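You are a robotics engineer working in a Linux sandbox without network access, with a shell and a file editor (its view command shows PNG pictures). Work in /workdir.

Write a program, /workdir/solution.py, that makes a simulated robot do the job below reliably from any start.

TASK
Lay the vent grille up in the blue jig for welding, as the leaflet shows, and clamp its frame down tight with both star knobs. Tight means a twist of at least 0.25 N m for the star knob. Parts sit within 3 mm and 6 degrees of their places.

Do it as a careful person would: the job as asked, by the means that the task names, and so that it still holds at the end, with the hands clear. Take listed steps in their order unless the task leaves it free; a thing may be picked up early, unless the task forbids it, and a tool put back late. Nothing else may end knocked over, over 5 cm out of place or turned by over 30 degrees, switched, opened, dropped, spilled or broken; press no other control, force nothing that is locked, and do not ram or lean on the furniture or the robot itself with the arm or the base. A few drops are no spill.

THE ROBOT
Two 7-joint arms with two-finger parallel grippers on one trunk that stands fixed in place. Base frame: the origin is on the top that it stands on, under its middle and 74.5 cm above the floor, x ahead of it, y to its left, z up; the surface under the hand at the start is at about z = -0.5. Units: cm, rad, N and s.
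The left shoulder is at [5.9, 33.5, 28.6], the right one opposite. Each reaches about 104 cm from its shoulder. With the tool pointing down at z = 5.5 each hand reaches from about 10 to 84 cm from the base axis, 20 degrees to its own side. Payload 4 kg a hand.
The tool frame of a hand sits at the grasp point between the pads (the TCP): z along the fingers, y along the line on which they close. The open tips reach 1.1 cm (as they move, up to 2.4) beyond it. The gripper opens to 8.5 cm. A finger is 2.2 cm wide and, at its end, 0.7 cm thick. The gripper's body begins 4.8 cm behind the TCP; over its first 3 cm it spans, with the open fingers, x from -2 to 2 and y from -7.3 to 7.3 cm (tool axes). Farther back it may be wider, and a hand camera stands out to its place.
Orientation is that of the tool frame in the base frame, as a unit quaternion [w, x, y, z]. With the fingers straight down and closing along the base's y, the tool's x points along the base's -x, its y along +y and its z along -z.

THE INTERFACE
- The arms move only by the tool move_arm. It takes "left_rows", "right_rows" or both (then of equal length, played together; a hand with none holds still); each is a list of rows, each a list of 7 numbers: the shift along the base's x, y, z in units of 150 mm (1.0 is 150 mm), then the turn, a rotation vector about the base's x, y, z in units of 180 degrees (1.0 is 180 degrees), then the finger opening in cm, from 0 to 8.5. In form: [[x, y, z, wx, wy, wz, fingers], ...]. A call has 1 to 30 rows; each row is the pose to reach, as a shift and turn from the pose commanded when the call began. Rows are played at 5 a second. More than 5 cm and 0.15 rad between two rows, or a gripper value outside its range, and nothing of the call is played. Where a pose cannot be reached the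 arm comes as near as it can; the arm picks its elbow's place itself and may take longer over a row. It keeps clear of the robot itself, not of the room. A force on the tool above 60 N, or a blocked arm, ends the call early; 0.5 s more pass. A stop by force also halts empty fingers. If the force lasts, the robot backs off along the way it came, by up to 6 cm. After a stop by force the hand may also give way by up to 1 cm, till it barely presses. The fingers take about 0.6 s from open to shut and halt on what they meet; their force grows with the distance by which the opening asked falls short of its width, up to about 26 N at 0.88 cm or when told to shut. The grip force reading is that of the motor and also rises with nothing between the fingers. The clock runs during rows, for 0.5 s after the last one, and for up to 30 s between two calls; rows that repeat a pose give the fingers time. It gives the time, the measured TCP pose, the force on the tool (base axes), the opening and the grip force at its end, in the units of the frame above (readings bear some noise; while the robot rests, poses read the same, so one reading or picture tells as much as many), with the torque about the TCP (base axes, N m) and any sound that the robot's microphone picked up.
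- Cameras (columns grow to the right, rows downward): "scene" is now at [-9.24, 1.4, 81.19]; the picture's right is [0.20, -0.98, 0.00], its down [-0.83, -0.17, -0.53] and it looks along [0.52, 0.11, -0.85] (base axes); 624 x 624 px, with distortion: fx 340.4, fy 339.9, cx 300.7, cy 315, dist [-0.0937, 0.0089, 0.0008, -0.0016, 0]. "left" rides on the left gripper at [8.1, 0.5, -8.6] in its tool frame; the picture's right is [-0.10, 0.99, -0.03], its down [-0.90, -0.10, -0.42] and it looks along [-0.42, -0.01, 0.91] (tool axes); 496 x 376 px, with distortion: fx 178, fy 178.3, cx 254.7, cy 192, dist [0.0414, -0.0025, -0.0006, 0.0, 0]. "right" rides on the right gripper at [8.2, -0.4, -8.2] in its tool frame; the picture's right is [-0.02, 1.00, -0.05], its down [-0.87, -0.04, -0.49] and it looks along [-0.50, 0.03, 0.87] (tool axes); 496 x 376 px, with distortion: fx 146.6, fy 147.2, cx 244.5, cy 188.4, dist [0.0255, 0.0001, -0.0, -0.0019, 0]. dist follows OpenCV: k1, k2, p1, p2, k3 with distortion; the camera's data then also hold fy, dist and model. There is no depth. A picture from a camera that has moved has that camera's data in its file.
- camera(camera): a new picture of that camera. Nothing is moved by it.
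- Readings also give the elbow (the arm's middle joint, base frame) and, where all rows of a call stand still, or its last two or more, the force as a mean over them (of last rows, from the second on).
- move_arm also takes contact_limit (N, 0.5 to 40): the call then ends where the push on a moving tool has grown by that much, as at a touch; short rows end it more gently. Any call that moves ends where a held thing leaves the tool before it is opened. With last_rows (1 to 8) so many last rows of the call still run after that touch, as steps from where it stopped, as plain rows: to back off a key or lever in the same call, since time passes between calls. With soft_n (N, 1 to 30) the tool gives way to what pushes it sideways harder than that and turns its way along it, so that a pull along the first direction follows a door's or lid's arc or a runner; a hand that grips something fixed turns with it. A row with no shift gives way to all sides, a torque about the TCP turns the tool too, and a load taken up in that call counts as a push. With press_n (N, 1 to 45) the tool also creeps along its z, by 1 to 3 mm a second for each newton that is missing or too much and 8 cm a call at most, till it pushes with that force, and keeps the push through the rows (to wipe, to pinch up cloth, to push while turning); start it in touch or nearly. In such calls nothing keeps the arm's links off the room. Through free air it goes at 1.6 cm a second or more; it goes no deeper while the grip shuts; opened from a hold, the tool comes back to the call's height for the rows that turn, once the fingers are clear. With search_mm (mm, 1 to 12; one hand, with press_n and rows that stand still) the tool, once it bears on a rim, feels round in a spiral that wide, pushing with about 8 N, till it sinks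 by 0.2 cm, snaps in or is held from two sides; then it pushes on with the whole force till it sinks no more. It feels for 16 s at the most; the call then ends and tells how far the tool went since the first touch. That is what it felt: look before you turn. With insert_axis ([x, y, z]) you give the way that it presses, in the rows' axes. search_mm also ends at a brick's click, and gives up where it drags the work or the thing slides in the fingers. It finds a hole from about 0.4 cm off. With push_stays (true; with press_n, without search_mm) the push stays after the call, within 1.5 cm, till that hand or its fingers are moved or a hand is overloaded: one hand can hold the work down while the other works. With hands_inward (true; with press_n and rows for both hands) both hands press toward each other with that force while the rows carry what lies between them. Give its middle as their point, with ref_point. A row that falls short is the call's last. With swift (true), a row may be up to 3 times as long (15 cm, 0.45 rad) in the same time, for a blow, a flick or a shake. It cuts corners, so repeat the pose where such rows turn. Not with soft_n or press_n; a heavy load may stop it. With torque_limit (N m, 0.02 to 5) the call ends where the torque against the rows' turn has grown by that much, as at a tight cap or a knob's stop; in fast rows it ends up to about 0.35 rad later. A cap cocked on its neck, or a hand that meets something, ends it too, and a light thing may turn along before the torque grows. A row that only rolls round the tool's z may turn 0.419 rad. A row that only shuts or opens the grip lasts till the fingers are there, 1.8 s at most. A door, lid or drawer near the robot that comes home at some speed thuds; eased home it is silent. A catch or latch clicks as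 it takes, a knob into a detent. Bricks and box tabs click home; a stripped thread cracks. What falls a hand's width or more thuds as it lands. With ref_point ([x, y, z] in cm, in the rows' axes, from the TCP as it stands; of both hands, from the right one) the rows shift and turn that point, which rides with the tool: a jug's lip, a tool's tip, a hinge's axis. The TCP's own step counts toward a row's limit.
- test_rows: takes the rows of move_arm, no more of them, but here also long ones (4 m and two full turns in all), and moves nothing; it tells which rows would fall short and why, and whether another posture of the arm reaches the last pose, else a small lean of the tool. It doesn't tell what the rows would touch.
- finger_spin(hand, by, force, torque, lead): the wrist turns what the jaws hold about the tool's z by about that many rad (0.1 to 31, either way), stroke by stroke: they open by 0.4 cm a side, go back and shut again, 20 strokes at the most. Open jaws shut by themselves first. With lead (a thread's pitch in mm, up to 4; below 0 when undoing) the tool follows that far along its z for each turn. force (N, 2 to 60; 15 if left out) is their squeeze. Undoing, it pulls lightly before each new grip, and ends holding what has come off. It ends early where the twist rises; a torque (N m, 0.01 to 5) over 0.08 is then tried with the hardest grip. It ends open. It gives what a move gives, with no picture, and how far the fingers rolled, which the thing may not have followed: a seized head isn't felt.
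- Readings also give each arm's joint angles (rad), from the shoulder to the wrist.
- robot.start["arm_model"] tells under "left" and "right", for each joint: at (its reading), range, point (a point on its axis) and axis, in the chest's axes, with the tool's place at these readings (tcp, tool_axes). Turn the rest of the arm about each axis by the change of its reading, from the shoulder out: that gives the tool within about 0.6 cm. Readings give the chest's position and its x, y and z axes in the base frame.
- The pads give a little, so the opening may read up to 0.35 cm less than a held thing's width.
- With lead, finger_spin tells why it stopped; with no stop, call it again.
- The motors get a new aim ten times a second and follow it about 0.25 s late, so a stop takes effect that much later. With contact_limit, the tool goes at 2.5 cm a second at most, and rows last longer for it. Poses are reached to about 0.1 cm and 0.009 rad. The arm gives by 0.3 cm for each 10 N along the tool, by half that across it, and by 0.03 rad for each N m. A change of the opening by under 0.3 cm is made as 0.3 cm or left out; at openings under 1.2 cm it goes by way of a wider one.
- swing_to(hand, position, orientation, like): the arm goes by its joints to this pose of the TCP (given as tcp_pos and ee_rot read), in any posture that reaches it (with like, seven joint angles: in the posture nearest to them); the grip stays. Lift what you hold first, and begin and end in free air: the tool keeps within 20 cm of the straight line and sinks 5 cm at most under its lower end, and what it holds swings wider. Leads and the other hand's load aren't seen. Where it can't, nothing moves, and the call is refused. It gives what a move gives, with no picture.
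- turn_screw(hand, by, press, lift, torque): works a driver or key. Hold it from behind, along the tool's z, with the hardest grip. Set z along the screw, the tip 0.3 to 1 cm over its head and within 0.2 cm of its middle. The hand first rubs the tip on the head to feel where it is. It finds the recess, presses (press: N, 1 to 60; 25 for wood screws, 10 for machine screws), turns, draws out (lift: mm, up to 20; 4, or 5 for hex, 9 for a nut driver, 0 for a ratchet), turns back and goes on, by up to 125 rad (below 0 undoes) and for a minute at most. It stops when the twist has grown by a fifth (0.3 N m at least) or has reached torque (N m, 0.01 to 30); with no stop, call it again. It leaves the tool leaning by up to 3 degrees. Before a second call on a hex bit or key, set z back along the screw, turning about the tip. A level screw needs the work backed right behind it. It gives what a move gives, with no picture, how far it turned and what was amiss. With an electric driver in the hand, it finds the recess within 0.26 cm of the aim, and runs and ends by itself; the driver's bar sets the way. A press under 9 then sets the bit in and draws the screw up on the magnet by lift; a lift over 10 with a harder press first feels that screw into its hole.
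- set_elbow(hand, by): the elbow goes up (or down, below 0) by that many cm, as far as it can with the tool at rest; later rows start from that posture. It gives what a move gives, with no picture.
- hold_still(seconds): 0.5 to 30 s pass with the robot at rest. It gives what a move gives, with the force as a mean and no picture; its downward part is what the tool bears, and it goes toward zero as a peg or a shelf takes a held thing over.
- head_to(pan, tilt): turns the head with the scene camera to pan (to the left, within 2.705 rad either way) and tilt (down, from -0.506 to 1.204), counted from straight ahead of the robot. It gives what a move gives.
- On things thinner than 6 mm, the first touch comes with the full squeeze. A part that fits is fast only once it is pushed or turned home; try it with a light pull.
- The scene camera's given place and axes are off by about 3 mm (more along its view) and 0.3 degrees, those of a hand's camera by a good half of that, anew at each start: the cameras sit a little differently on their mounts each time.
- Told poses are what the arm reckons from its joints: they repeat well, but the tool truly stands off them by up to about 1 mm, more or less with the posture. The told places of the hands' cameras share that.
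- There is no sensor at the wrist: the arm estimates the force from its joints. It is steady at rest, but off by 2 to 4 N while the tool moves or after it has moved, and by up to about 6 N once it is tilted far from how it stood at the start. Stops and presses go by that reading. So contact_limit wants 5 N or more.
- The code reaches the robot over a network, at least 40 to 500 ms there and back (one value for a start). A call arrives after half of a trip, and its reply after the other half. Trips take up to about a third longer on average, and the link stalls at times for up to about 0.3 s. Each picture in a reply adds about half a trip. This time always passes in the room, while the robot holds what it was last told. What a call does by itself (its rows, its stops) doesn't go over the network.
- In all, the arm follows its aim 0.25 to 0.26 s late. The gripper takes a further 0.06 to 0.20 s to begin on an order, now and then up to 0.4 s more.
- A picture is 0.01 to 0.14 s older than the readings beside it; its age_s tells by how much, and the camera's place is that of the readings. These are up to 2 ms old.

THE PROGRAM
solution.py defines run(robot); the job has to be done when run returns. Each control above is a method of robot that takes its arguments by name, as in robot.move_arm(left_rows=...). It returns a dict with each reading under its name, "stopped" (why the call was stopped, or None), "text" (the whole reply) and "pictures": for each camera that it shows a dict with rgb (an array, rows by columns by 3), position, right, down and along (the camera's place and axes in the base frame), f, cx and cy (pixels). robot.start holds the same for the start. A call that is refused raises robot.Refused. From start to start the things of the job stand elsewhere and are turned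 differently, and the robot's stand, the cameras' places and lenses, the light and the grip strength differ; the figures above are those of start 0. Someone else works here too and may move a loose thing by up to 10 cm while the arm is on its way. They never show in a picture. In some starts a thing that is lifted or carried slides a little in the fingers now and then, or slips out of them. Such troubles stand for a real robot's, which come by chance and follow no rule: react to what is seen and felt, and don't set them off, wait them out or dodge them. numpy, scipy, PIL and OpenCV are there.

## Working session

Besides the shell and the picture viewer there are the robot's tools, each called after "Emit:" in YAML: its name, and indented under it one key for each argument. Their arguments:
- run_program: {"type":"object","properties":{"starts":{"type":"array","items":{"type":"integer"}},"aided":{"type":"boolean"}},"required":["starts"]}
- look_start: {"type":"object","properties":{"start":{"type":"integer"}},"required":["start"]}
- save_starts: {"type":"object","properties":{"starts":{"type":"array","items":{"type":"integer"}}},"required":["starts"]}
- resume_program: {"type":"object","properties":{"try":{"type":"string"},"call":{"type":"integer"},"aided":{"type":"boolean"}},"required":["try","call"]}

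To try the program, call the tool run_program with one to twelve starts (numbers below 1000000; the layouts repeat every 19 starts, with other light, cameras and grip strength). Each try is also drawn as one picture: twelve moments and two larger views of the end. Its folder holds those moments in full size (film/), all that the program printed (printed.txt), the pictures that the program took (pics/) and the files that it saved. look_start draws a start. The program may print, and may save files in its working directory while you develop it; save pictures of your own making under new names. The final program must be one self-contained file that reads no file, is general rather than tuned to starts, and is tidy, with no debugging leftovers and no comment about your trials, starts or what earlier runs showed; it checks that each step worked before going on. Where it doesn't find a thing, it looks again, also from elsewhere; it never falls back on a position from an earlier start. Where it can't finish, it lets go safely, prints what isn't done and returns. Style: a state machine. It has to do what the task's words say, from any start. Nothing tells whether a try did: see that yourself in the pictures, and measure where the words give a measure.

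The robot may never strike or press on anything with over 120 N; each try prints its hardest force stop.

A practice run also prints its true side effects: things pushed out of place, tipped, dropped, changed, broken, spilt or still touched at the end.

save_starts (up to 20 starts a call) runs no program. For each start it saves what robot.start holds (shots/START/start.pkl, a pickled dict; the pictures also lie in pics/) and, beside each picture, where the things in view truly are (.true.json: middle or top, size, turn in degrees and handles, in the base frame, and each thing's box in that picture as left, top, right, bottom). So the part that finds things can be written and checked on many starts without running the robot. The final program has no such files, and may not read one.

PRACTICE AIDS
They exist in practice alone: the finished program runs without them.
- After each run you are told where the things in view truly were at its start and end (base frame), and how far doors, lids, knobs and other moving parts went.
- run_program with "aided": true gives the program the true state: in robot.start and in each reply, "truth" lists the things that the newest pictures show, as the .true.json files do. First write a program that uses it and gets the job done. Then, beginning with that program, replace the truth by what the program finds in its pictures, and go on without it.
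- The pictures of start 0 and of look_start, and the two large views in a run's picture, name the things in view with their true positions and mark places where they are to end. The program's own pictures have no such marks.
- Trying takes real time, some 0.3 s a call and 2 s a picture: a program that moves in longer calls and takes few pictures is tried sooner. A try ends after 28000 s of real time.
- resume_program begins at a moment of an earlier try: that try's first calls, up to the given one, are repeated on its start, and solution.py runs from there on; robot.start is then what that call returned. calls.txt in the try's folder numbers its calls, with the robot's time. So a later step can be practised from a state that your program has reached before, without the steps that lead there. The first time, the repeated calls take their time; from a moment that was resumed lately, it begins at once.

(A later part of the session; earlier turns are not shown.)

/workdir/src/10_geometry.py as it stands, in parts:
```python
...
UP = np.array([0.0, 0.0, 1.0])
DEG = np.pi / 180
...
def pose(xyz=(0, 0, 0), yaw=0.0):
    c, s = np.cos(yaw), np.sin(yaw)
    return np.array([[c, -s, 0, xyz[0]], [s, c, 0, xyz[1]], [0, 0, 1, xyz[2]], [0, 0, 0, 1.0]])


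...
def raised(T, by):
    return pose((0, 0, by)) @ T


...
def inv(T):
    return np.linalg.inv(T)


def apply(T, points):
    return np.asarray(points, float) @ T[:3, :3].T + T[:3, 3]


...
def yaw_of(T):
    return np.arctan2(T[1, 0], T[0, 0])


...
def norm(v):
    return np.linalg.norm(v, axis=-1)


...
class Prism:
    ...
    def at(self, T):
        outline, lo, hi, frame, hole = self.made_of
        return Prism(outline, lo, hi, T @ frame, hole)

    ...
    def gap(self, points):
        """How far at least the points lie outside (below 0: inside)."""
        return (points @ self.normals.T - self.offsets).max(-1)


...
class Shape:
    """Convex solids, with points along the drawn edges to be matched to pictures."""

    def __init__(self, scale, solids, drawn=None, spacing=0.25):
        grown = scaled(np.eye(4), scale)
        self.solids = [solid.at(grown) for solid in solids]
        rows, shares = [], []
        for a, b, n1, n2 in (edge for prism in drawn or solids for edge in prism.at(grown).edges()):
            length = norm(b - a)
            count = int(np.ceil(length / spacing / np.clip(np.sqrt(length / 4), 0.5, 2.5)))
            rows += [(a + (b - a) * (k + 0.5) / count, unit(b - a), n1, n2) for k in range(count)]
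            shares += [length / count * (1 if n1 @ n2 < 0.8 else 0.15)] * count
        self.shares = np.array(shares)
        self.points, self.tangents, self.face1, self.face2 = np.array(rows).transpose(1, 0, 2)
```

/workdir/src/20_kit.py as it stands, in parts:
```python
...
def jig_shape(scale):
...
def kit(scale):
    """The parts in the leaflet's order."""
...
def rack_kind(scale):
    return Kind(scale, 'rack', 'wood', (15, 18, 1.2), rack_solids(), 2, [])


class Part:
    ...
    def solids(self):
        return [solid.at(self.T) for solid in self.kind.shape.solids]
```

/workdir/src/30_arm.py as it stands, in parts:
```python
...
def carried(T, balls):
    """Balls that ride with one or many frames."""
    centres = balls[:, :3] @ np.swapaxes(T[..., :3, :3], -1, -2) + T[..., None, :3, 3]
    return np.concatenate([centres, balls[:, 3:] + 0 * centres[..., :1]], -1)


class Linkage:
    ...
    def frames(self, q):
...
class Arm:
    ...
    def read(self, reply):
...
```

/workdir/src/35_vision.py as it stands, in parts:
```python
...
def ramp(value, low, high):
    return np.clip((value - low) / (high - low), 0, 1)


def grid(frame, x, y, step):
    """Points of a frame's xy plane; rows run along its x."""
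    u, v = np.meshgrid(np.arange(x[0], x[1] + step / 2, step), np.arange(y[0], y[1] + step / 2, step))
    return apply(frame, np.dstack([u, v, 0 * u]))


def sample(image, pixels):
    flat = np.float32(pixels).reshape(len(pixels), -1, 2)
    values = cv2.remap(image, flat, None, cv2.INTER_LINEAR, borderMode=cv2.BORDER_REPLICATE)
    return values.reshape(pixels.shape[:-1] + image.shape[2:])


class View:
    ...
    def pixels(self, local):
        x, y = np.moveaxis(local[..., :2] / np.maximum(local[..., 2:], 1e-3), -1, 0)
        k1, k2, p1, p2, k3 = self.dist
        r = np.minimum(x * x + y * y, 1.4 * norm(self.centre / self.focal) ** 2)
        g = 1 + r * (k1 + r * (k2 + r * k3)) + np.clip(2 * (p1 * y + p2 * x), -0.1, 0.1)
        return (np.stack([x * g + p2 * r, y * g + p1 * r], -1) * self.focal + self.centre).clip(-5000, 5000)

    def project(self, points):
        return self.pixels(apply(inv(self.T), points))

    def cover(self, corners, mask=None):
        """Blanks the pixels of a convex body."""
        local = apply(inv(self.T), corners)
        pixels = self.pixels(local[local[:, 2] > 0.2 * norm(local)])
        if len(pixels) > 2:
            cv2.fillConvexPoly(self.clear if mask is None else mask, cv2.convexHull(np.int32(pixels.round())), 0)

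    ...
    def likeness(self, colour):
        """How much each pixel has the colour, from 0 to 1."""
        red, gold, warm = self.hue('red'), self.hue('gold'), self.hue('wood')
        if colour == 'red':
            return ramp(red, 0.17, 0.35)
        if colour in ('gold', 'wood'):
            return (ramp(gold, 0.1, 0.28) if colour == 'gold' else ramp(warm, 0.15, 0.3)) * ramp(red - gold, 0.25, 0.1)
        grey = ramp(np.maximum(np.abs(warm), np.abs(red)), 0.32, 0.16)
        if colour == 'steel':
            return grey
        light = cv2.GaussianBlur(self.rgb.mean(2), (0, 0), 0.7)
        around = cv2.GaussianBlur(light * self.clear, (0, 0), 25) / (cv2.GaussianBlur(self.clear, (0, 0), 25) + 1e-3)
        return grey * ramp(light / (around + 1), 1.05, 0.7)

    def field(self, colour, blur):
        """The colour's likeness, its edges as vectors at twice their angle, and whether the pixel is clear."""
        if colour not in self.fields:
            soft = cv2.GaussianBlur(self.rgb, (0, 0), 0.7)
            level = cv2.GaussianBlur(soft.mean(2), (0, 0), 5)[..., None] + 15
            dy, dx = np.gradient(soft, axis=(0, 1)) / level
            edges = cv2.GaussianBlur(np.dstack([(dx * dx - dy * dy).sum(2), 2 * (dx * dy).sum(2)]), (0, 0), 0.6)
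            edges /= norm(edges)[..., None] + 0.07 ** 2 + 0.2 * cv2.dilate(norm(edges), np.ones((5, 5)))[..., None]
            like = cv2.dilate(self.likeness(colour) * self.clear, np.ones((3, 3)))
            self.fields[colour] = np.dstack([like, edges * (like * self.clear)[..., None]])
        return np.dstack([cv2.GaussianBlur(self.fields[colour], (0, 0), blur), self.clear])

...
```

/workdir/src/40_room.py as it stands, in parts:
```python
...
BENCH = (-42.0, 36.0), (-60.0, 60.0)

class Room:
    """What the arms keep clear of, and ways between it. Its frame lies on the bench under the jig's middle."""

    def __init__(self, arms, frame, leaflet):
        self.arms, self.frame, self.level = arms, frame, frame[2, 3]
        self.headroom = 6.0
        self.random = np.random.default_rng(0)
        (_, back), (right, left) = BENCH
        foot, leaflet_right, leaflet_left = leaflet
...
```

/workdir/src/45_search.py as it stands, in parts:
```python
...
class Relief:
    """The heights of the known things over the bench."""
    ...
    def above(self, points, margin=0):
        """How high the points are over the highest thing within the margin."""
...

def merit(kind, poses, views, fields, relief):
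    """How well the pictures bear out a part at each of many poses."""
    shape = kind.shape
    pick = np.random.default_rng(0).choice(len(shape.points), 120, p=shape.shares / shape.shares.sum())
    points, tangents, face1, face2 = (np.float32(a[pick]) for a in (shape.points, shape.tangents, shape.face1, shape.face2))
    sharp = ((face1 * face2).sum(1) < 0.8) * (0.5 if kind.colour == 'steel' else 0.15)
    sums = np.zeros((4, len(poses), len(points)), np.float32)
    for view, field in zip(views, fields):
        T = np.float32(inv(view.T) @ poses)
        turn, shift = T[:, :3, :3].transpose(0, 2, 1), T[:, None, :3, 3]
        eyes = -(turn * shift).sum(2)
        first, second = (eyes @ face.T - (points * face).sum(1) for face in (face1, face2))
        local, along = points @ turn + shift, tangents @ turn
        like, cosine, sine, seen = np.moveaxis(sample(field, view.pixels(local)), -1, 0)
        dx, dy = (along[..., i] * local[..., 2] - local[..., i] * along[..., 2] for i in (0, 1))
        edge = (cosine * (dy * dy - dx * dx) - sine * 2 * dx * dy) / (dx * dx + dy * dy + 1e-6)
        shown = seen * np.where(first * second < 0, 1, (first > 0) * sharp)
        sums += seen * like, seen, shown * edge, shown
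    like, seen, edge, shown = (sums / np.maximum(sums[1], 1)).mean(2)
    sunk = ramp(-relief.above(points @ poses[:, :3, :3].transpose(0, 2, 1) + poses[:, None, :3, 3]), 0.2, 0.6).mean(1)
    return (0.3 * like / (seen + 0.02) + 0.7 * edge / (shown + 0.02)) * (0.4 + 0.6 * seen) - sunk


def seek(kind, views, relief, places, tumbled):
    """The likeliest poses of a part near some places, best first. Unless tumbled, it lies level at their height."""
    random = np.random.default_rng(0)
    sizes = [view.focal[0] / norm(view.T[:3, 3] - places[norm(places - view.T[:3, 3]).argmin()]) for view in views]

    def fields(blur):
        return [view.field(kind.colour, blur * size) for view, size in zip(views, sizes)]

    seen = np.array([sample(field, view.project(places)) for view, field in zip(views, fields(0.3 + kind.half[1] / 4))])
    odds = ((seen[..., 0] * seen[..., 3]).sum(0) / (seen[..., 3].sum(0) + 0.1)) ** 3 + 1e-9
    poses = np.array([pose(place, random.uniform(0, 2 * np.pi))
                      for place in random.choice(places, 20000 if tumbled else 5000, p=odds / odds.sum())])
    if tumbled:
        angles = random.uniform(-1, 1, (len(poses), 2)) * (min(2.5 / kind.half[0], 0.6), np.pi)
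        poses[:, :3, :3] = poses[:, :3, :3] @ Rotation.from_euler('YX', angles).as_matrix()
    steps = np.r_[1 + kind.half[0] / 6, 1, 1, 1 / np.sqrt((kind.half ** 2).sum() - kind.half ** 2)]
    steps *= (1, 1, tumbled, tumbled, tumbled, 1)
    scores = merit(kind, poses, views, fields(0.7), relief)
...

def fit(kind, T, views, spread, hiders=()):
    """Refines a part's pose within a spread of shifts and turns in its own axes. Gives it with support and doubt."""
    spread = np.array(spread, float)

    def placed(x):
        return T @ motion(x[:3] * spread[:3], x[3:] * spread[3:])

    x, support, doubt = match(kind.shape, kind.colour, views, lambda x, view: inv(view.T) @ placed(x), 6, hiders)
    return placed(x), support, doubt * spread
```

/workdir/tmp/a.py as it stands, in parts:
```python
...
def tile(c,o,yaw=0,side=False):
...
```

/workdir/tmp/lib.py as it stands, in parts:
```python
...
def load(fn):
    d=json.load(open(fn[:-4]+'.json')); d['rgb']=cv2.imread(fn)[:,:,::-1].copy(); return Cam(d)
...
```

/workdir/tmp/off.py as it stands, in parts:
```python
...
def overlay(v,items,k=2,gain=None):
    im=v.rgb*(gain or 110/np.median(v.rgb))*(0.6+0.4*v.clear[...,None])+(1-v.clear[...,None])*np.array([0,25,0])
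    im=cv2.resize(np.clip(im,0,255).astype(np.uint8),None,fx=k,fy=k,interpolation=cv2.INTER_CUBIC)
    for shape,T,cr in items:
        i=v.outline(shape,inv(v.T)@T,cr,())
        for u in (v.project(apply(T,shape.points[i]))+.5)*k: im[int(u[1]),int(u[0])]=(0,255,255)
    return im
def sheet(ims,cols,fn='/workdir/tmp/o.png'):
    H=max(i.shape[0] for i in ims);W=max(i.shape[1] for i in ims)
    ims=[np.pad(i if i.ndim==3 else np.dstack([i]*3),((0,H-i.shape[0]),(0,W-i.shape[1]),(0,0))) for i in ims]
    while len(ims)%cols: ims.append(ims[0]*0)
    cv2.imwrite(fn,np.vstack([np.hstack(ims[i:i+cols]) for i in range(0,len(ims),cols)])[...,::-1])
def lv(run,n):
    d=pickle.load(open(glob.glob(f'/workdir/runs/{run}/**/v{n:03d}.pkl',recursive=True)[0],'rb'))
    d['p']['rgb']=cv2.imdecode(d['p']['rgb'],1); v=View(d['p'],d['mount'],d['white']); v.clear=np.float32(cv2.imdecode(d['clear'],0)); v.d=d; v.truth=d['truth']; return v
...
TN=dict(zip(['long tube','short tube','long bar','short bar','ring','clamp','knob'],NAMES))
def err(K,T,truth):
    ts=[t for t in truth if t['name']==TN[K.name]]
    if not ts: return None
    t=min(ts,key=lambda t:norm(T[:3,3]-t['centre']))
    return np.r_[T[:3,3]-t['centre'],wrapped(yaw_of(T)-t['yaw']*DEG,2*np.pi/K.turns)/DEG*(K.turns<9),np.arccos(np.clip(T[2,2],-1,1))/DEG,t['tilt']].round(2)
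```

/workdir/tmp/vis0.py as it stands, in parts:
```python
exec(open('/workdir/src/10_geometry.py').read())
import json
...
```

View /workdir/tmp/o.png

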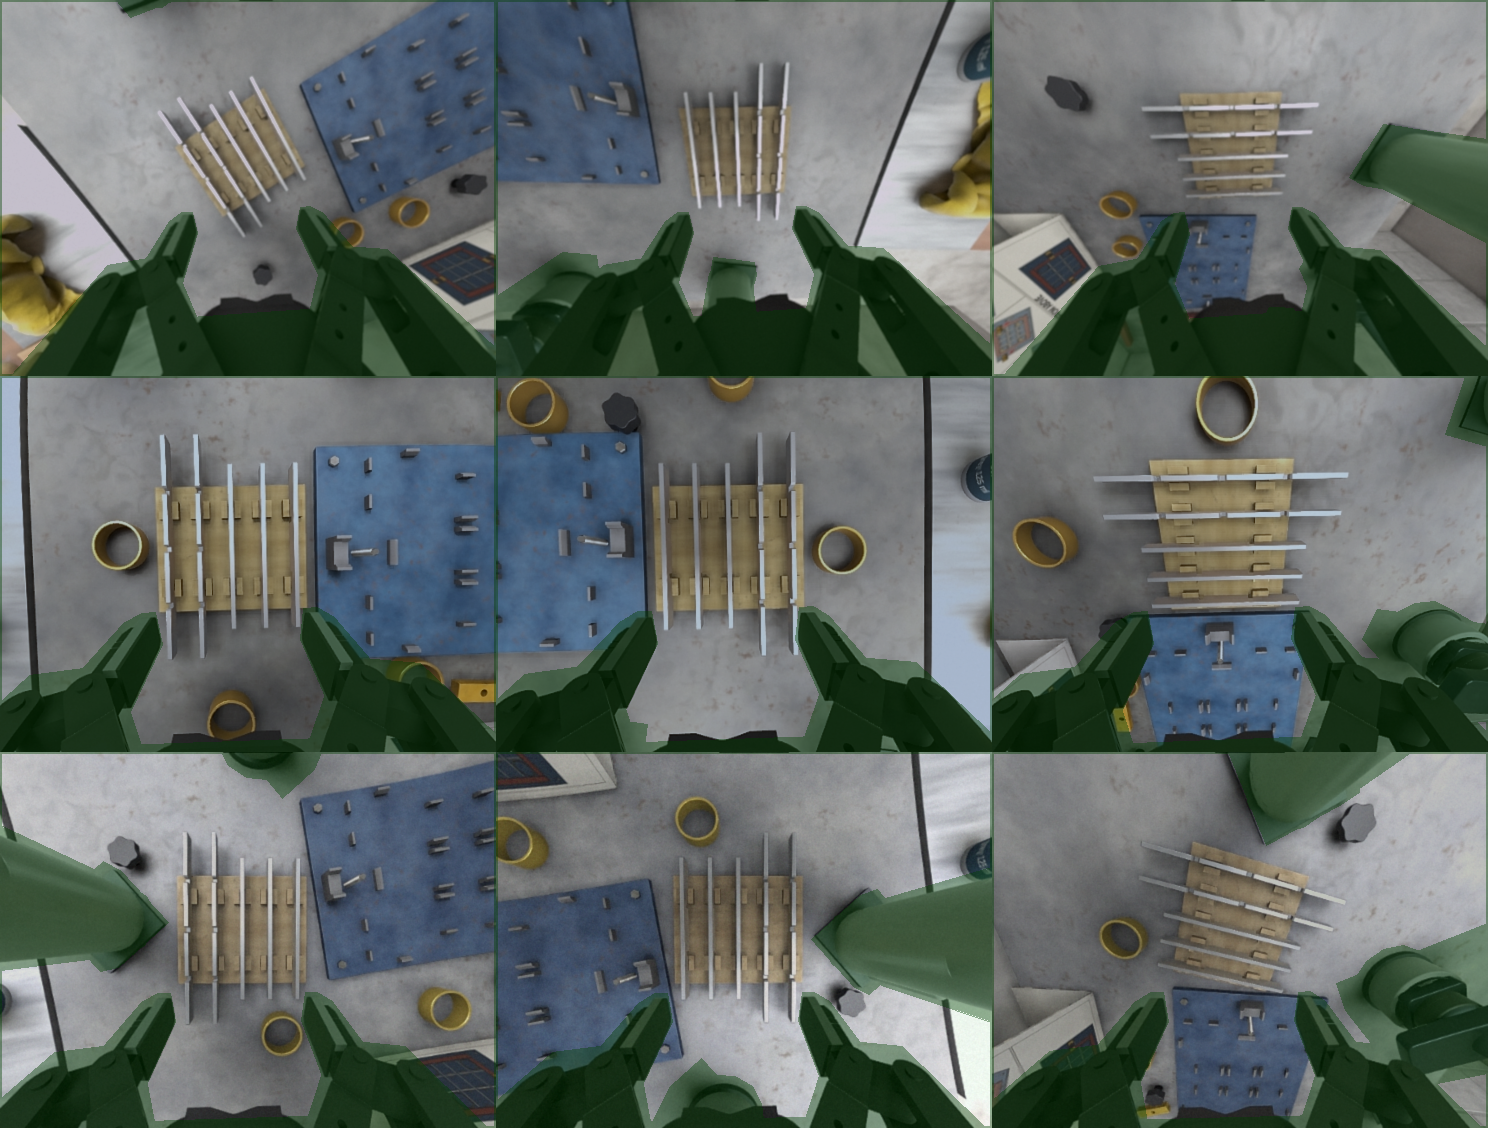

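```bash
cd /workdir && grep -h "natural\|TROUBLE\|missed\|no plan" runs/009*/printed.txt; cd tmp; python3 - <<'E'
from off import *
import collections
c=collections.Counter()
for s in range(38):
    for t in json.load(open(f'/workdir/shots/{s}/pics/000_scene.true.json'))['things']: c[t['name'],round(t['tilt'])]+=1
print(c)
for s in (0,4,9,12,14,16):
    run=f'009_start{s}'; N=len(glob.glob(f'../runs/{run}/v*.pkl')); o=[]
    for n in range(16,N-2,3):
        v=lv(run,n); _,name,Q=v.d['note']; ts=[t for t in v.truth if t['name']==TN[name]]
        t=min(ts,key=lambda t:norm(Q[:2,3]-t['centre'][:2])) if ts else None
        o.append(f"{n}:{name[0]}{name.split()[-1][:2]} {t['tilt']:.0f}" if t else f'{n}:-')
    print(s,' | '.join(o))
print(t)
E
```

```text
no plan short frame tube
no plan clamp bar
natural the right arm was stopped on its way: stopped (right hand): the held thing left the tool; the commanded pose is now the measured one
missed
missed
Counter({('gilt ring', 0): 152, ('short notched bar', 0): 114, ('long frame tube', 0): 76, ('short frame tube', 0): 76, ('long notched bar', 0): 76, ('clamp bar', 0): 76, ('star knob', 0): 38})
0 16:sba 90 | 19:sba 93 | 22:sba 90 | 25:lba 12 | 28:lba 92 | 31:kkn 90 | 34:rri 10 | 37:rri 0 | 40:ccl 90 | 43:ltu 136
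4 16:sba 90 | 19:sba 0 | 22:sba 89 | 25:lba 101 | 28:lba 53 | 31:rri 15 | 34:rri 22 | 37:ltu 176 | 40:stu 90
9 16:sba 91 | 19:lba 94 | 22:lba 57 | 25:kkn 56 | 28:kkn 56 | 31:rri 10 | 34:rri 90 | 37:ccl 0
12 16:sba 90 | 19:sba 57 | 22:sba 90
14 16:sba 61 | 19:sba 61 | 22:sba 90 | 25:lba 83 | 28:lba 4 | 31:kkn 0 | 34:rri 32 | 37:rri 180 | 40:ccl 0 | 43:ltu 42 | 46:stu 180
16 16:sba 0 | 19:sba 90 | 22:sba 118 | 25:lba 3 | 28:lba 90 | 31:kkn 158 | 34:rri 3 | 37:rri 36 | 40:ccl 0 | 43:ltu 22 | 46:-
None
```

```bash
cd /workdir && python3 - <<'E'
import re
p='src/10_geometry.py'; s=open(p).read()
s=s.replace('''        self.shares = np.array(shares)
        self.points, self.tangents, self.face1, self.face2 = np.array(rows).transpose(1, 0, 2)
''','''        self.points, self.tangents, self.face1, self.face2 = np.array(rows).transpose(1, 0, 2)
        self.few = np.searchsorted(np.cumsum(shares), (np.arange(110) + 0.5) / 110 * np.sum(shares))
        inside = np.random.default_rng(0).uniform(self.points.min(0), self.points.max(0), (1000, 3))
        self.core = inside[np.min([solid.gap(inside) for solid in self.solids], 0) < -0.05][:30]
''').replace("with points along the drawn edges to be matched to pictures.","with points along the drawn edges and in the core to be matched to pictures.")
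open(p,'w').write(s)
p='src/35_vision.py'; s=open(p).read()
s=s.replace('''            like = cv2.dilate(self.likeness(colour) * self.clear, np.ones((3, 3)))
            self.fields[colour] = np.dstack([like, edges * (like * self.clear)[..., None]])
''','''            like = self.likeness(colour)
            self.fields[colour] = np.dstack([like, edges * (cv2.dilate(like, np.ones((3, 3))) * self.clear)[..., None]])
''')
open(p,'w').write(s)
p='src/45_search.py'; s=open(p).read()
a=s.index('def merit'); b=s.index('def fit')
s=s[:a]+'''def merit(kind, poses, views, fields, relief):
    """How well the pictures bear out a part at each of many poses."""
    shape = kind.shape
    points, tangents, face1, face2 = (np.float32(a[shape.few]) for a in (shape.points, shape.tangents, shape.face1, shape.face2))
    sharp = np.float32((face1 * face2).sum(1) < 0.8) * (0.5 if kind.colour == 'steel' else 0.15)
    rim, core = np.zeros((3, len(poses), len(points)), np.float32), np.zeros((2, len(poses)), np.float32)
    for view, field in zip(views, fields):
        near = np.flatnonzero(view.faces(poses[:, :3, 3], kind.half[0] / 2))
        if not len(near):
            continue
        T = np.float32(inv(view.T) @ poses[near])
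        turn, shift = T[:, :3, :3].transpose(0, 2, 1), T[:, None, :3, 3]
        eyes = -(turn * shift).sum(2)
        first, second = (eyes @ face.T - (points * face).sum(1) for face in (face1, face2))
        local, along = points @ turn + shift, tangents @ turn
        _, cosine, sine, seen = np.moveaxis(sample(field, view.pixels(local)), -1, 0)
        dx, dy = (along[..., i] * local[..., 2] - local[..., i] * along[..., 2] for i in (0, 1))
        edge = (cosine * (dy * dy - dx * dx) - sine * 2 * dx * dy) / (dx * dx + dy * dy + 1e-6)
        shown = seen * np.where(first * second < 0, 1, (first > 0) * sharp)
        rim[:, near] += seen, shown * edge, shown
        like, _, _, seen = np.moveaxis(sample(field, view.pixels(np.float32(shape.core) @ turn + shift)), -1, 0)
        core[:, near] += (like * seen).mean(1), seen.mean(1)
    seen, edge, shown = (rim / np.maximum(rim[0], 1)).mean(2)
    heights = relief.above(points @ poses[:, :3, :3].transpose(0, 2, 1) + poses[:, None, :3, 3])
    misplaced = ramp(-heights, 0.15, 0.5).mean(1) + 0.3 * ramp(heights.min(1), 0.3, 2)
    return core[0] / (core[1] + 0.02) * (0.2 + edge / (shown + 0.02)) * (0.4 + 0.6 * seen) - misplaced


def seek(kind, views, relief, places, tumbled):
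    """The likeliest poses of a part near some places, best first. Unless tumbled, it lies level at their height."""
    random = np.random.default_rng(0)
    sizes = [view.focal[0] / norm(view.T[:3, 3] - places[norm(places - view.T[:3, 3]).argmin()]) for view in views]

    def fields(blur):
        return [view.field(kind.colour, blur * size) for view, size in zip(views, sizes)]

    seen = np.array([sample(field, view.project(places)) for view, field in zip(views, fields(0.3 + kind.half[1] / 4))])
    odds = ((seen[..., 0] * seen[..., 3]).sum(0) / (seen[..., 3].sum(0) + 0.1)) ** 3 + 1e-9
    poses = np.array([pose(place, random.uniform(0, 2 * np.pi))
                      for place in random.choice(places, 12000 if tumbled else 4000, p=odds / odds.sum())])
    if tumbled:
        angles = random.uniform(-1, 1, (len(poses), 2)) ** (3, 1) * (min(4 / kind.half[0], 0.8), np.pi)
        poses[:, :3, :3] = poses[:, :3, :3] @ Rotation.from_euler('YX', angles).as_matrix()
        poses[:, 2, 3] -= relief.above(carried(poses, kind.shape.points[kind.shape.few])).min(1)
    steps = np.r_[1 + kind.half[0] / 6, 1, 1, 1 / np.sqrt((kind.half ** 2).sum() - kind.half ** 2)]
    steps *= (1, 1, tumbled, tumbled, tumbled, 1)
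    scores = merit(kind, poses, views, fields(0.6), relief)
    for keep, brood, blur in ((400, 6, 0.5), (150, 12, 0.25), (50, 20, 0.12), (20, 30, 0.06)):
        order = np.argsort(-scores)[:1500]
        crowd = np.tril(norm(poses[order, None, :2, 3] - poses[order, :2, 3]) < 1.5, -1).sum(1)
        poses, maps = poses[order[crowd < keep / 8][:keep]], fields(blur)
        for _ in range(6 if tumbled else 2):
            change = random.normal(size=(len(poses), brood, 6)) * (random.random((len(poses), brood, 6)) < 0.6)
            change *= steps * (blur + 0.05) * np.linspace(0, 3, brood)[:, None]
            moves = np.tile(np.eye(4), (len(poses), brood, 1, 1))
            moves[..., :3, :3] = Rotation.from_rotvec(change[..., 3:].reshape(-1, 3)).as_matrix().reshape(-1, brood, 3, 3)
            moves[..., :3, 3] = change[..., :3]
            young = poses[:, None] @ moves
            scores = merit(kind, young.reshape(-1, 4, 4), views, maps, relief).reshape(-1, brood)
            poses, scores = young[np.arange(len(young)), scores.argmax(1)], scores.max(1)
    order = np.argsort(-scores)
    return poses[order], scores[order]


'''+s[b:]
open(p,'w').write(s)
p='src/35_vision.py'; s=open(p).read()
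s=s.replace('''    def cover(self''','''    def faces(self, points, radius=0.0):
        """Which balls round the points reach into the picture."""
        local = apply(inv(self.T), points)
        return np.all(np.abs(local[..., :2]) - radius < local[..., 2:] * self.centre / self.focal, -1)

    def cover(self''')
open(p,'w').write(s)
p='src/30_arm.py'; s=open(p).read()
s=s.replace('"""Balls that ride with one or many frames."""','"""Points or balls that ride with one or many frames."""')
open(p,'w').write(s)
E
cd tmp; cat > t.py <<'E'
from off import *
for s in eval(sys.argv[1]):
    run=f'009_start{s}'; v=lv(run,12); S=v.d['scale']; J=v.d['jig']; F=raised(J,-S); solids=[x.at(J) for x in jig_shape(S).solids]
    kinds=kit(S); hv=[lv(run,13),lv(run,14),lv(run,15)]; parts=[]; t0=time.time(); out=[]
    for K in [rack_kind(S)]+kinds:
        rel=Relief(F,solids)
        if K.sort=='bar': pl=grid(raised(parts[0].T,1.6*S),(-3,3),(-10,10),.2); vs=hv
        else: pl=grid(raised(F,K.half[2]),(-40,34),(-58,58),.6); vs=[v]+hv
        pl=pl.reshape(-1,3); pl=pl[rel.above(pl)>-.2]
        P,sc=seek(K,vs,rel,pl,False); n=0
        for T,c in zip(P,sc):
            if np.mean(rel.above(apply(T,K.shape.core),.3)<0)>.2: continue
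            T,sup,d=fit(K,T,vs,(.3,.15,0,0,0,.2/K.half[0]))
            if n==max(1,len(K.seats)): out.append(f'(next {c:.2f}/{sup:.2f})'); break
            e=err(K,T,v.truth) if K.seats else np.zeros(6); n+=1
            out.append(f'{K.name[0]}{K.sort[:2]} {c:.2f}/{sup:.2f}'+(f' BAD{e[[0,1,3]]}' if norm(e[:3])>.45 or abs(e[3])>3+20*K.round else ''))
            parts.append(Part(K,T)); solids+=parts[-1].solids(); rel=Relief(F,solids)
    print(s,round(time.time()-t0),' '.join(out))
    pickle.dump([(p.kind.name,p.T) for p in parts],open(f'parts{s}.pkl','wb'))
E
export OMP_NUM_THREADS=1 OPENBLAS_NUM_THREADS=1; python3 t.py 0,4,9 > a.txt & python3 t.py 12,14,16; wait; cat a.txt
```

```text
12 7 rra 0.25/0.38 ltu 0.76/0.93 ltu 0.76/0.93 stu 0.75/0.97 stu 0.75/0.81 (next 0.22/0.01) lba 0.58/0.61 BAD[4.68 0.57 0.14] lba 0.48/0.49 BAD[2.18 7.53 0.2 ] sba 0.37/0.34 BAD[  6.66 -10.8   -0.23] sba 0.36/0.35 BAD[-11.1    5.25  -0.41] sba 0.36/0.40 BAD[-4.82  5.01  5.02] rri 0.68/0.86 rri 0.62/0.85 rri 0.57/0.82 rri 0.49/0.84 (next 0.22/0.28) ccl 0.69/0.82 ccl 0.62/0.71 (next 0.16/0.34) kkn 0.57/0.85 BAD[48.44 28.85 15.75] kkn 0.42/0.59 BAD[60.62 27.06  6.41] (next 0.39/0.68)
14 7 rra 0.27/0.52 ltu 0.80/0.82 ltu 0.72/0.79 stu 0.74/0.87 stu 0.60/1.00 lba 0.60/0.76 lba 0.56/0.58 BAD[4.23 2.16 0.47] (next 0.55/0.85) sba 0.60/0.58 sba 0.57/0.78 BAD[-0.75 -8.35  0.47] sba 0.51/0.73 rri 0.66/0.83 rri 0.61/0.86 rri 0.60/0.88 rri 0.60/0.87 (next 0.26/0.39) ccl 0.68/0.83 ccl 0.66/0.83 kkn 0.70/0.90 kkn 0.63/0.93 BAD[-10.71 -38.01  -3.87] (next 0.41/0.67)
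16 8 rra 0.38/0.63 ltu 0.83/1.00 ltu 0.82/1.00 stu 0.77/0.98 stu 0.76/1.00 lba 0.60/0.75 lba 0.57/0.83 (next 0.55/0.59) sba 0.70/0.86 sba 0.60/0.65 sba 0.55/0.79 rri 0.74/0.73 rri 0.73/0.83 rri 0.71/0.72 rri 0.65/0.67 (next 0.21/0.13) ccl 0.76/0.83 ccl 0.70/0.83 (next 0.24/0.35) kkn 0.53/0.87 kkn 0.38/0.64 BAD[ 9.24 27.76 17.6 ] (next 0.32/0.48)
0 6 rra 0.23/0.33 ltu 0.51/0.79 ltu 0.34/0.61 BAD[19.87 18.82 83.42] stu 0.45/1.00 BAD[5.99 7.59 6.99] stu 0.41/0.98 lba 0.59/0.62 BAD[1.74 3.79 0.23] sba 0.54/0.66 BAD[ 5.79 -2.26  0.13] sba 0.52/0.53 BAD[-0.21  0.4   0.31] rri 0.62/0.78 rri 0.59/0.86 rri 0.59/0.74 rri 0.59/0.86 (next 0.22/0.25) ccl 0.64/0.81 ccl 0.64/0.82 kkn 0.65/0.92 BAD[-4.   38.93  4.26] kkn 0.64/0.88 (next 0.39/0.62)
4 8 rra 0.36/0.83 ltu 0.44/1.00 ltu 0.34/0.90 BAD[  4.58  19.01 -27.28] (next 0.25/0.49) stu 0.37/0.90 BAD[-9.99 -9.69 -7.22] lba 0.59/0.76 lba 0.58/0.59 BAD[ 1.9   4.2  -0.09] (next 0.53/0.83) sba 0.58/0.57 sba 0.56/0.79 BAD[-2.03 -8.22  0.01] sba 0.50/0.75 rri 0.63/0.85 rri 0.55/0.73 rri 0.52/0.67 rri 0.24/0.13 BAD[ 10.08 -10.94  -0.  ] (next 0.20/0.21) ccl 0.73/0.83 ccl 0.67/0.83 kkn 0.68/0.89 BAD[ -2.76  33.3  -28.61] kkn 0.52/0.90 (next 0.42/0.49)
9 7 rra 0.29/0.41 ltu 0.48/0.98 BAD[  6.26   9.86 -25.56] ltu 0.48/1.00 stu 0.33/0.83 BAD[-0.26  1.07  8.72] stu 0.28/0.76 BAD[  2.16   6.48 -16.26] lba 0.53/0.58 BAD[2.95 5.48 0.22] sba 0.44/0.50 BAD[ 9.63 -6.96  0.62] sba 0.44/0.54 BAD[-9.84 -4.35  0.36] sba 0.42/0.47 BAD[ 5.4  -0.49  1.37] rri 0.67/0.83 rri 0.67/0.90 rri 0.61/0.72 rri 0.14/0.20 BAD[ 0.09 19.89 -0.  ] (next 0.13/0.14) ccl 0.17/0.52 BAD[-3.28 33.53 74.19] kkn 0.68/0.94 kkn 0.57/0.80 (next 0.36/0.65)
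```

```bash
cd /workdir/tmp && cat > t1.py <<'E'
from off import *
ims=[]
for s in (4,12):
    v=lv(f'009_start{s}',14); S=v.d['scale']; K={k.name:k for k in kit(S)+[rack_kind(S)]}
    P=pickle.load(open(f'parts{s}.pkl','rb'))
    crop=lambda im:im[80:600,260:720]
    ims.append(crop(overlay(v,[(K[n].shape,T,True) for n,T in P if 'bar' in n or n=='rack'],2)))
    for c in('steel','wood'):
        f=v.field(c,.4); ims.append(crop(cv2.resize(np.uint8(np.clip(np.dstack([f[...,1]*255,-f[...,1]*255,f[...,0]*120]),0,255)),None,fx=2,fy=2)))
sheet(ims,3)
E
python3 t1.py
```

```text
(no output)
```

View /workdir/tmp/o.png

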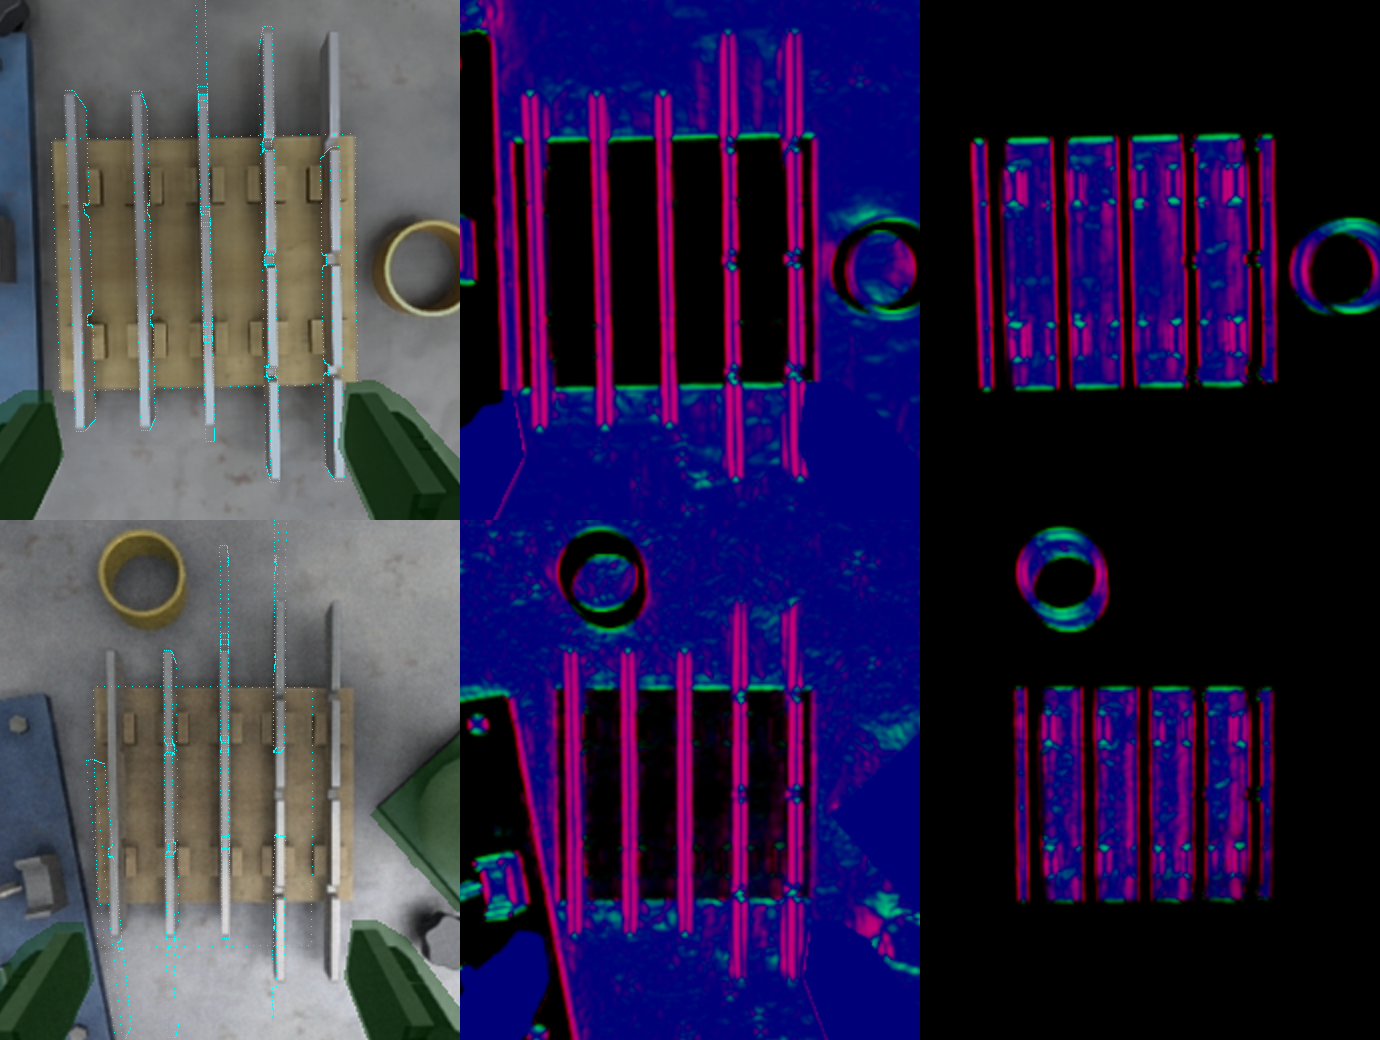

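```bash
cd /workdir && python3 - <<'E'
p='src/45_search.py'; s=open(p).read()
s=s.replace('''    seen, edge, shown = (rim / np.maximum(rim[0], 1)).mean(2)
''','''    cells = np.floor((points[:, :2] / kind.half[:2] * 0.49 + 0.5) * np.ceil(kind.half[:2] / 1.7)) @ (1, 100)
    seen, edge, shown = (rim / np.maximum(rim[0], 1)) @ np.float32(cells[:, None] == np.unique(cells))
    edges = np.exp(np.log(0.06 + ((edge + 0.2) / (shown + 1)).clip(0)).mean(1))
''').replace('''* (0.2 + edge / (shown + 0.02)) * (0.4 + 0.6 * seen) - misplaced''','''* (0.1 + edges) * ramp(seen.sum(1) / len(points), -0.5, 0.8) - misplaced''').replace('each of many poses."""','each of many poses. Every stretch of it needs edges."""')
open(p,'w').write(s)
p='src/35_vision.py'; s=open(p).read()
s=s.replace('''        if colour in ('gold', 'wood'):
            return (ramp(gold, 0.1, 0.28) if colour == 'gold' else ramp(warm, 0.15, 0.3)) * ramp(red - gold, 0.25, 0.1)
''','''        if colour == 'gold':
            return ramp(gold, 0.1, 0.28) * ramp(red - gold, 0.25, 0.1)
        if colour == 'wood':
            return cv2.morphologyEx(ramp(warm, 0.15, 0.3) * ramp(red - gold, 0.25, 0.1), cv2.MORPH_CLOSE, np.ones((11, 11)))
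''')
open(p,'w').write(s)
E
cd tmp; export OMP_NUM_THREADS=1 OPENBLAS_NUM_THREADS=1; python3 t.py 0,4,9 > a.txt & python3 t.py 12,14,16; wait; cat a.txt
```

```text
12 7 rra 0.32/0.31 ltu 0.70/0.91 ltu 0.70/0.94 stu 0.71/0.96 stu 0.71/0.85 (next 0.25/0.11) lba 0.48/0.61 BAD[3.87 1.3  0.15] lba 0.39/0.53 BAD[2.9  6.9  0.12] sba 0.42/0.58 BAD[-8.87 -1.56  0.36] sba 0.35/0.52 BAD[ 1.83 -6.42  0.06] sba 0.31/0.42 BAD[-9.14  8.92  4.81] (next 0.30/0.46) rri 0.63/0.87 rri 0.58/0.85 rri 0.52/0.82 rri 0.45/0.83 (next 0.18/0.25) ccl 0.66/0.82 ccl 0.58/0.71 kkn 0.53/0.85 BAD[48.43 28.84 15.57] kkn 0.38/0.83 (next 0.36/0.60)
14 6 rra 0.34/0.41 ltu 0.73/0.84 ltu 0.65/0.79 stu 0.70/0.87 stu 0.54/1.00 lba 0.44/0.58 BAD[4.24 2.16 0.47] sba 0.46/0.64 BAD[-7.83 -4.68  0.62] sba 0.39/0.42 BAD[ 3.75 -6.3   0.49] sba 0.26/0.33 BAD[-12.62   2.23   0.57] rri 0.61/0.83 rri 0.56/0.84 rri 0.56/0.88 rri 0.55/0.87 (next 0.23/0.45) ccl 0.64/0.83 ccl 0.62/0.83 kkn 0.66/0.90 kkn 0.59/0.92 BAD[-10.71 -38.01  -3.9 ] (next 0.37/0.67)
16 8 rra 0.38/0.62 ltu 0.76/1.00 ltu 0.75/1.00 stu 0.73/0.98 stu 0.71/1.00 lba 0.55/0.75 lba 0.52/0.83 (next 0.44/0.60) sba 0.65/0.85 sba 0.56/0.62 sba 0.53/0.79 rri 0.69/0.73 rri 0.68/0.86 rri 0.67/0.72 rri 0.60/0.67 (next 0.17/0.13) ccl 0.72/0.83 ccl 0.66/0.83 (next 0.21/0.34) kkn 0.49/0.87 kkn 0.34/0.64 BAD[ 9.29 27.72 16.5 ] (next 0.33/0.92)
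0 7 rra 0.30/0.34 ltu 0.46/0.79 ltu 0.26/0.43 BAD[19.83 16.71 83.03] (next 0.24/0.93) stu 0.34/1.00 BAD[6.01 7.51 7.95] stu 0.30/0.98 lba 0.48/0.61 BAD[1.56 3.76 0.27] lba 0.37/0.49 BAD[8.42 1.76 0.25] sba 0.45/0.65 BAD[ 6.25 -2.16  0.13] rri 0.58/0.78 rri 0.55/0.85 rri 0.55/0.88 rri 0.55/0.74 (next 0.20/0.33) ccl 0.61/0.82 ccl 0.61/0.81 kkn 0.60/0.91 BAD[-4.   38.93  3.95] kkn 0.56/0.88 (next 0.35/0.60)
4 7 rra 0.41/0.83 ltu 0.31/0.98 ltu 0.23/0.90 BAD[  4.6   19.15 -26.57] stu 0.25/0.90 BAD[-9.94 -9.86 -8.42] lba 0.54/0.77 lba 0.49/0.83 (next 0.46/0.60) sba 0.70/0.86 sba 0.54/0.56 sba 0.46/0.75 (next 0.31/0.57) rri 0.59/0.85 rri 0.52/0.73 rri 0.48/0.69 rri 0.22/0.12 BAD[ 9.58 -9.57  0.  ] (next 0.22/0.13) ccl 0.69/0.83 ccl 0.19/0.39 BAD[-0.9   1.9  -1.42] kkn 0.64/0.89 BAD[ -2.76  33.3  -28.18] kkn 0.48/0.90 (next 0.39/0.72)
9 7 rra 0.34/0.41 ltu 0.32/0.98 ltu 0.31/0.98 BAD[  6.23   9.75 -25.11] stu 0.22/0.86 BAD[-0.22  0.92  7.59] stu 0.19/0.84 BAD[  2.02   6.02 -20.7 ] lba 0.43/0.57 BAD[-0.68  5.99  0.03] sba 0.52/0.64 BAD[-4.43 -8.95  0.55] sba 0.43/0.55 BAD[ 5.5  -6.42  0.47] rri 0.63/0.83 rri 0.63/0.90 rri 0.57/0.70 rri 0.17/0.43 BAD[0.51 5.31 0.  ] (next 0.13/0.20) ccl 0.39/0.65 BAD[ 0.02  0.22 -5.07] ccl 0.16/0.57 BAD[-3.23 33.94 56.62] kkn 0.63/0.94 kkn 0.53/0.80 (next 0.32/0.57)
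```

```bash
cd /workdir && python3 - <<'E'
p='src/45_search.py'; s=open(p).read()
s=s.replace('''    edges = np.exp(np.log(0.06 + ((edge + 0.2) / (shown + 1)).clip(0)).mean(1))
''','''    edges = 1 / (1 / (0.05 + ((edge + 0.2) / (shown + 0.5)).clip(0))).mean(1)
''')
s=s.replace('''def fit(kind''','''def seek_rack(kind, views, frame):
    """The pose at which the rack's board takes in most wood and leaves least around it."""
    best = -np.inf, None
    for yaw in np.arange(-90, 90, 3) * DEG:
        points = grid(frame @ pose((0, 0, 2 * kind.half[2]), yaw), (-60, 60), (-60, 60), 0.4)
        wood, seen = np.transpose([view.read(view.field('wood', 0.1)[..., 0], points) for view in views], (1, 0, 2, 3))
        wood = (wood * seen).sum(0) / (seen.sum(0) + 0.1) * on_bench(frame, points, 0)
        inner, outer = (cv2.boxFilter(wood, -1, tuple(2 * np.int32(kind.half[:2] / 0.4) + more), normalize=False) for more in (1, 7))
        gain = 2 * inner - outer
        if gain.max() > best[0]:
            best = gain.max(), pose(points.reshape(-1, 3)[gain.argmax()] - kind.half[2] * UP, yaw_of(frame) + yaw)
    return fit(kind, best[1], views, (0.3, 0.3, 0, 0, 0, 0.03))[0]


def fit(kind''')
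open(p,'w').write(s)
p='src/40_room.py'; s=open(p).read()
s=s.replace('''class Room:''','''def on_bench(frame, points, margin):
    low, high = np.transpose(BENCH)
    places = apply(inv(frame), points)[..., :2]
    return np.all((places > low + margin) & (places < high - margin), -1)


class Room:''')
open(p,'w').write(s)
p='src/35_vision.py'; s=open(p).read()
s=s.replace('''        if colour == 'gold':
            return ramp(gold, 0.1, 0.28) * ramp(red - gold, 0.25, 0.1)
        if colour == 'wood':
            return cv2.morphologyEx(ramp(warm, 0.15, 0.3) * ramp(red - gold, 0.25, 0.1), cv2.MORPH_CLOSE, np.ones((11, 11)))
''','''        if colour in ('gold', 'wood'):
            return (ramp(gold, 0.1, 0.28) if colour == 'gold' else ramp(warm, 0.15, 0.3)) * ramp(red - gold, 0.25, 0.1)
''')
open(p,'w').write(s)
E
cd tmp; sed -i "s/        P,sc=seek(K,vs,rel,pl,False); n=0/        P,sc=seek(K,vs,rel,pl,False) if K.seats else ([seek_rack(K,vs,F)],[0]); n=0/" t.py;  export OMP_NUM_THREADS=1 OPENBLAS_NUM_THREADS=1; python3 t.py 0,4,9 > a.txt & python3 t.py 12,14,16; wait; cat a.txt
```

```text
12 8 rra 0.00/0.88 ltu 0.73/0.91 ltu 0.72/0.94 (next 0.38/0.65) stu 0.73/0.96 stu 0.72/0.88 lba 0.57/0.78 lba 0.50/0.84 (next 0.40/0.61) sba 0.69/0.85 sba 0.60/0.62 sba 0.51/0.70 (next 0.38/0.47) rri 0.64/0.86 rri 0.59/0.84 rri 0.52/0.82 rri 0.44/0.83 (next 0.15/0.24) ccl 0.66/0.82 ccl 0.58/0.71 kkn 0.54/0.84 BAD[48.44 28.84 14.57] kkn 0.38/0.83 (next 0.35/0.58)
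14 8 rra 0.00/0.84 ltu 0.76/0.82 ltu 0.67/0.79 (next 0.49/0.83) stu 0.72/0.87 stu 0.60/1.00 lba 0.56/0.75 lba 0.51/0.85 (next 0.38/0.61) sba 0.68/0.81 sba 0.54/0.57 sba 0.46/0.73 (next 0.32/0.45) rri 0.62/0.83 rri 0.56/0.87 rri 0.55/0.84 rri 0.55/0.88 (next 0.19/0.45) ccl 0.64/0.83 ccl 0.62/0.83 kkn 0.67/0.90 kkn 0.60/0.92 BAD[-10.71 -38.02  -3.88] (next 0.36/0.65)
16 9 rra 0.00/0.60 ltu 0.79/1.00 ltu 0.78/1.00 stu 0.74/0.98 stu 0.73/0.99 lba 0.56/0.75 lba 0.53/0.83 (next 0.38/0.58) sba 0.67/0.85 sba 0.58/0.62 sba 0.53/0.79 (next 0.42/0.52) rri 0.70/0.73 rri 0.69/0.85 rri 0.68/0.72 rri 0.61/0.66 (next 0.14/0.13) ccl 0.73/0.83 ccl 0.67/0.83 (next 0.20/0.35) kkn 0.49/0.87 kkn 0.33/0.60 BAD[ 9.39 27.74 17.01] (next 0.29/0.93)
0 9 rra 0.00/0.79 ltu 0.47/0.79 ltu 0.33/1.00 (next 0.20/0.44) stu 0.63/0.96 stu 0.39/0.96 lba 0.66/0.84 lba 0.57/0.80 (next 0.37/0.62) sba 0.71/0.84 sba 0.64/0.73 sba 0.52/0.51 (next 0.29/0.39) rri 0.58/0.78 rri 0.56/0.86 rri 0.55/0.74 rri 0.55/0.88 (next 0.16/0.32) ccl 0.61/0.82 ccl 0.61/0.81 kkn 0.61/0.92 BAD[-4.   38.93  4.24] kkn 0.60/0.88 (next 0.35/0.59)
4 9 rra 0.00/0.83 ltu 0.40/0.98 ltu 0.26/0.88 BAD[  4.63  19.22 -26.18] stu 0.34/0.86 BAD[-10.02  -9.59  -6.31] lba 0.55/0.76 lba 0.51/0.83 (next 0.38/0.60) sba 0.71/0.86 sba 0.54/0.60 sba 0.45/0.75 (next 0.30/0.58) rri 0.59/0.85 rri 0.52/0.74 rri 0.48/0.66 rri 0.17/0.12 BAD[ 9.6  -9.54 -0.  ] (next 0.17/0.13) ccl 0.70/0.83 ccl 0.26/0.80 BAD[-0.02 -0.04  7.27] kkn 0.65/0.89 BAD[ -2.76  33.3  -27.56] kkn 0.48/0.90 (next 0.37/0.71)
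9 9 rra 0.00/0.85 ltu 0.41/0.98 ltu 0.40/0.96 BAD[  6.28   9.91 -25.78] stu 0.30/0.75 BAD[-0.39  1.37 11.62] stu 0.26/0.71 BAD[ -2.37  -7.16 -51.22] (next 0.21/0.80) lba 0.57/0.75 lba 0.49/0.74 (next 0.36/0.57) sba 0.64/0.81 sba 0.58/0.60 sba 0.40/0.66 (next 0.30/0.24) rri 0.64/0.83 rri 0.64/0.90 rri 0.58/0.71 rri 0.26/0.85 (next 0.13/0.43) ccl 0.39/0.64 BAD[-0.01  0.23 -3.58] ccl 0.16/0.38 BAD[-2.39 34.75 28.83] (next 0.14/0.24) kkn 0.64/0.94 kkn 0.53/0.79 (next 0.32/0.59)
```

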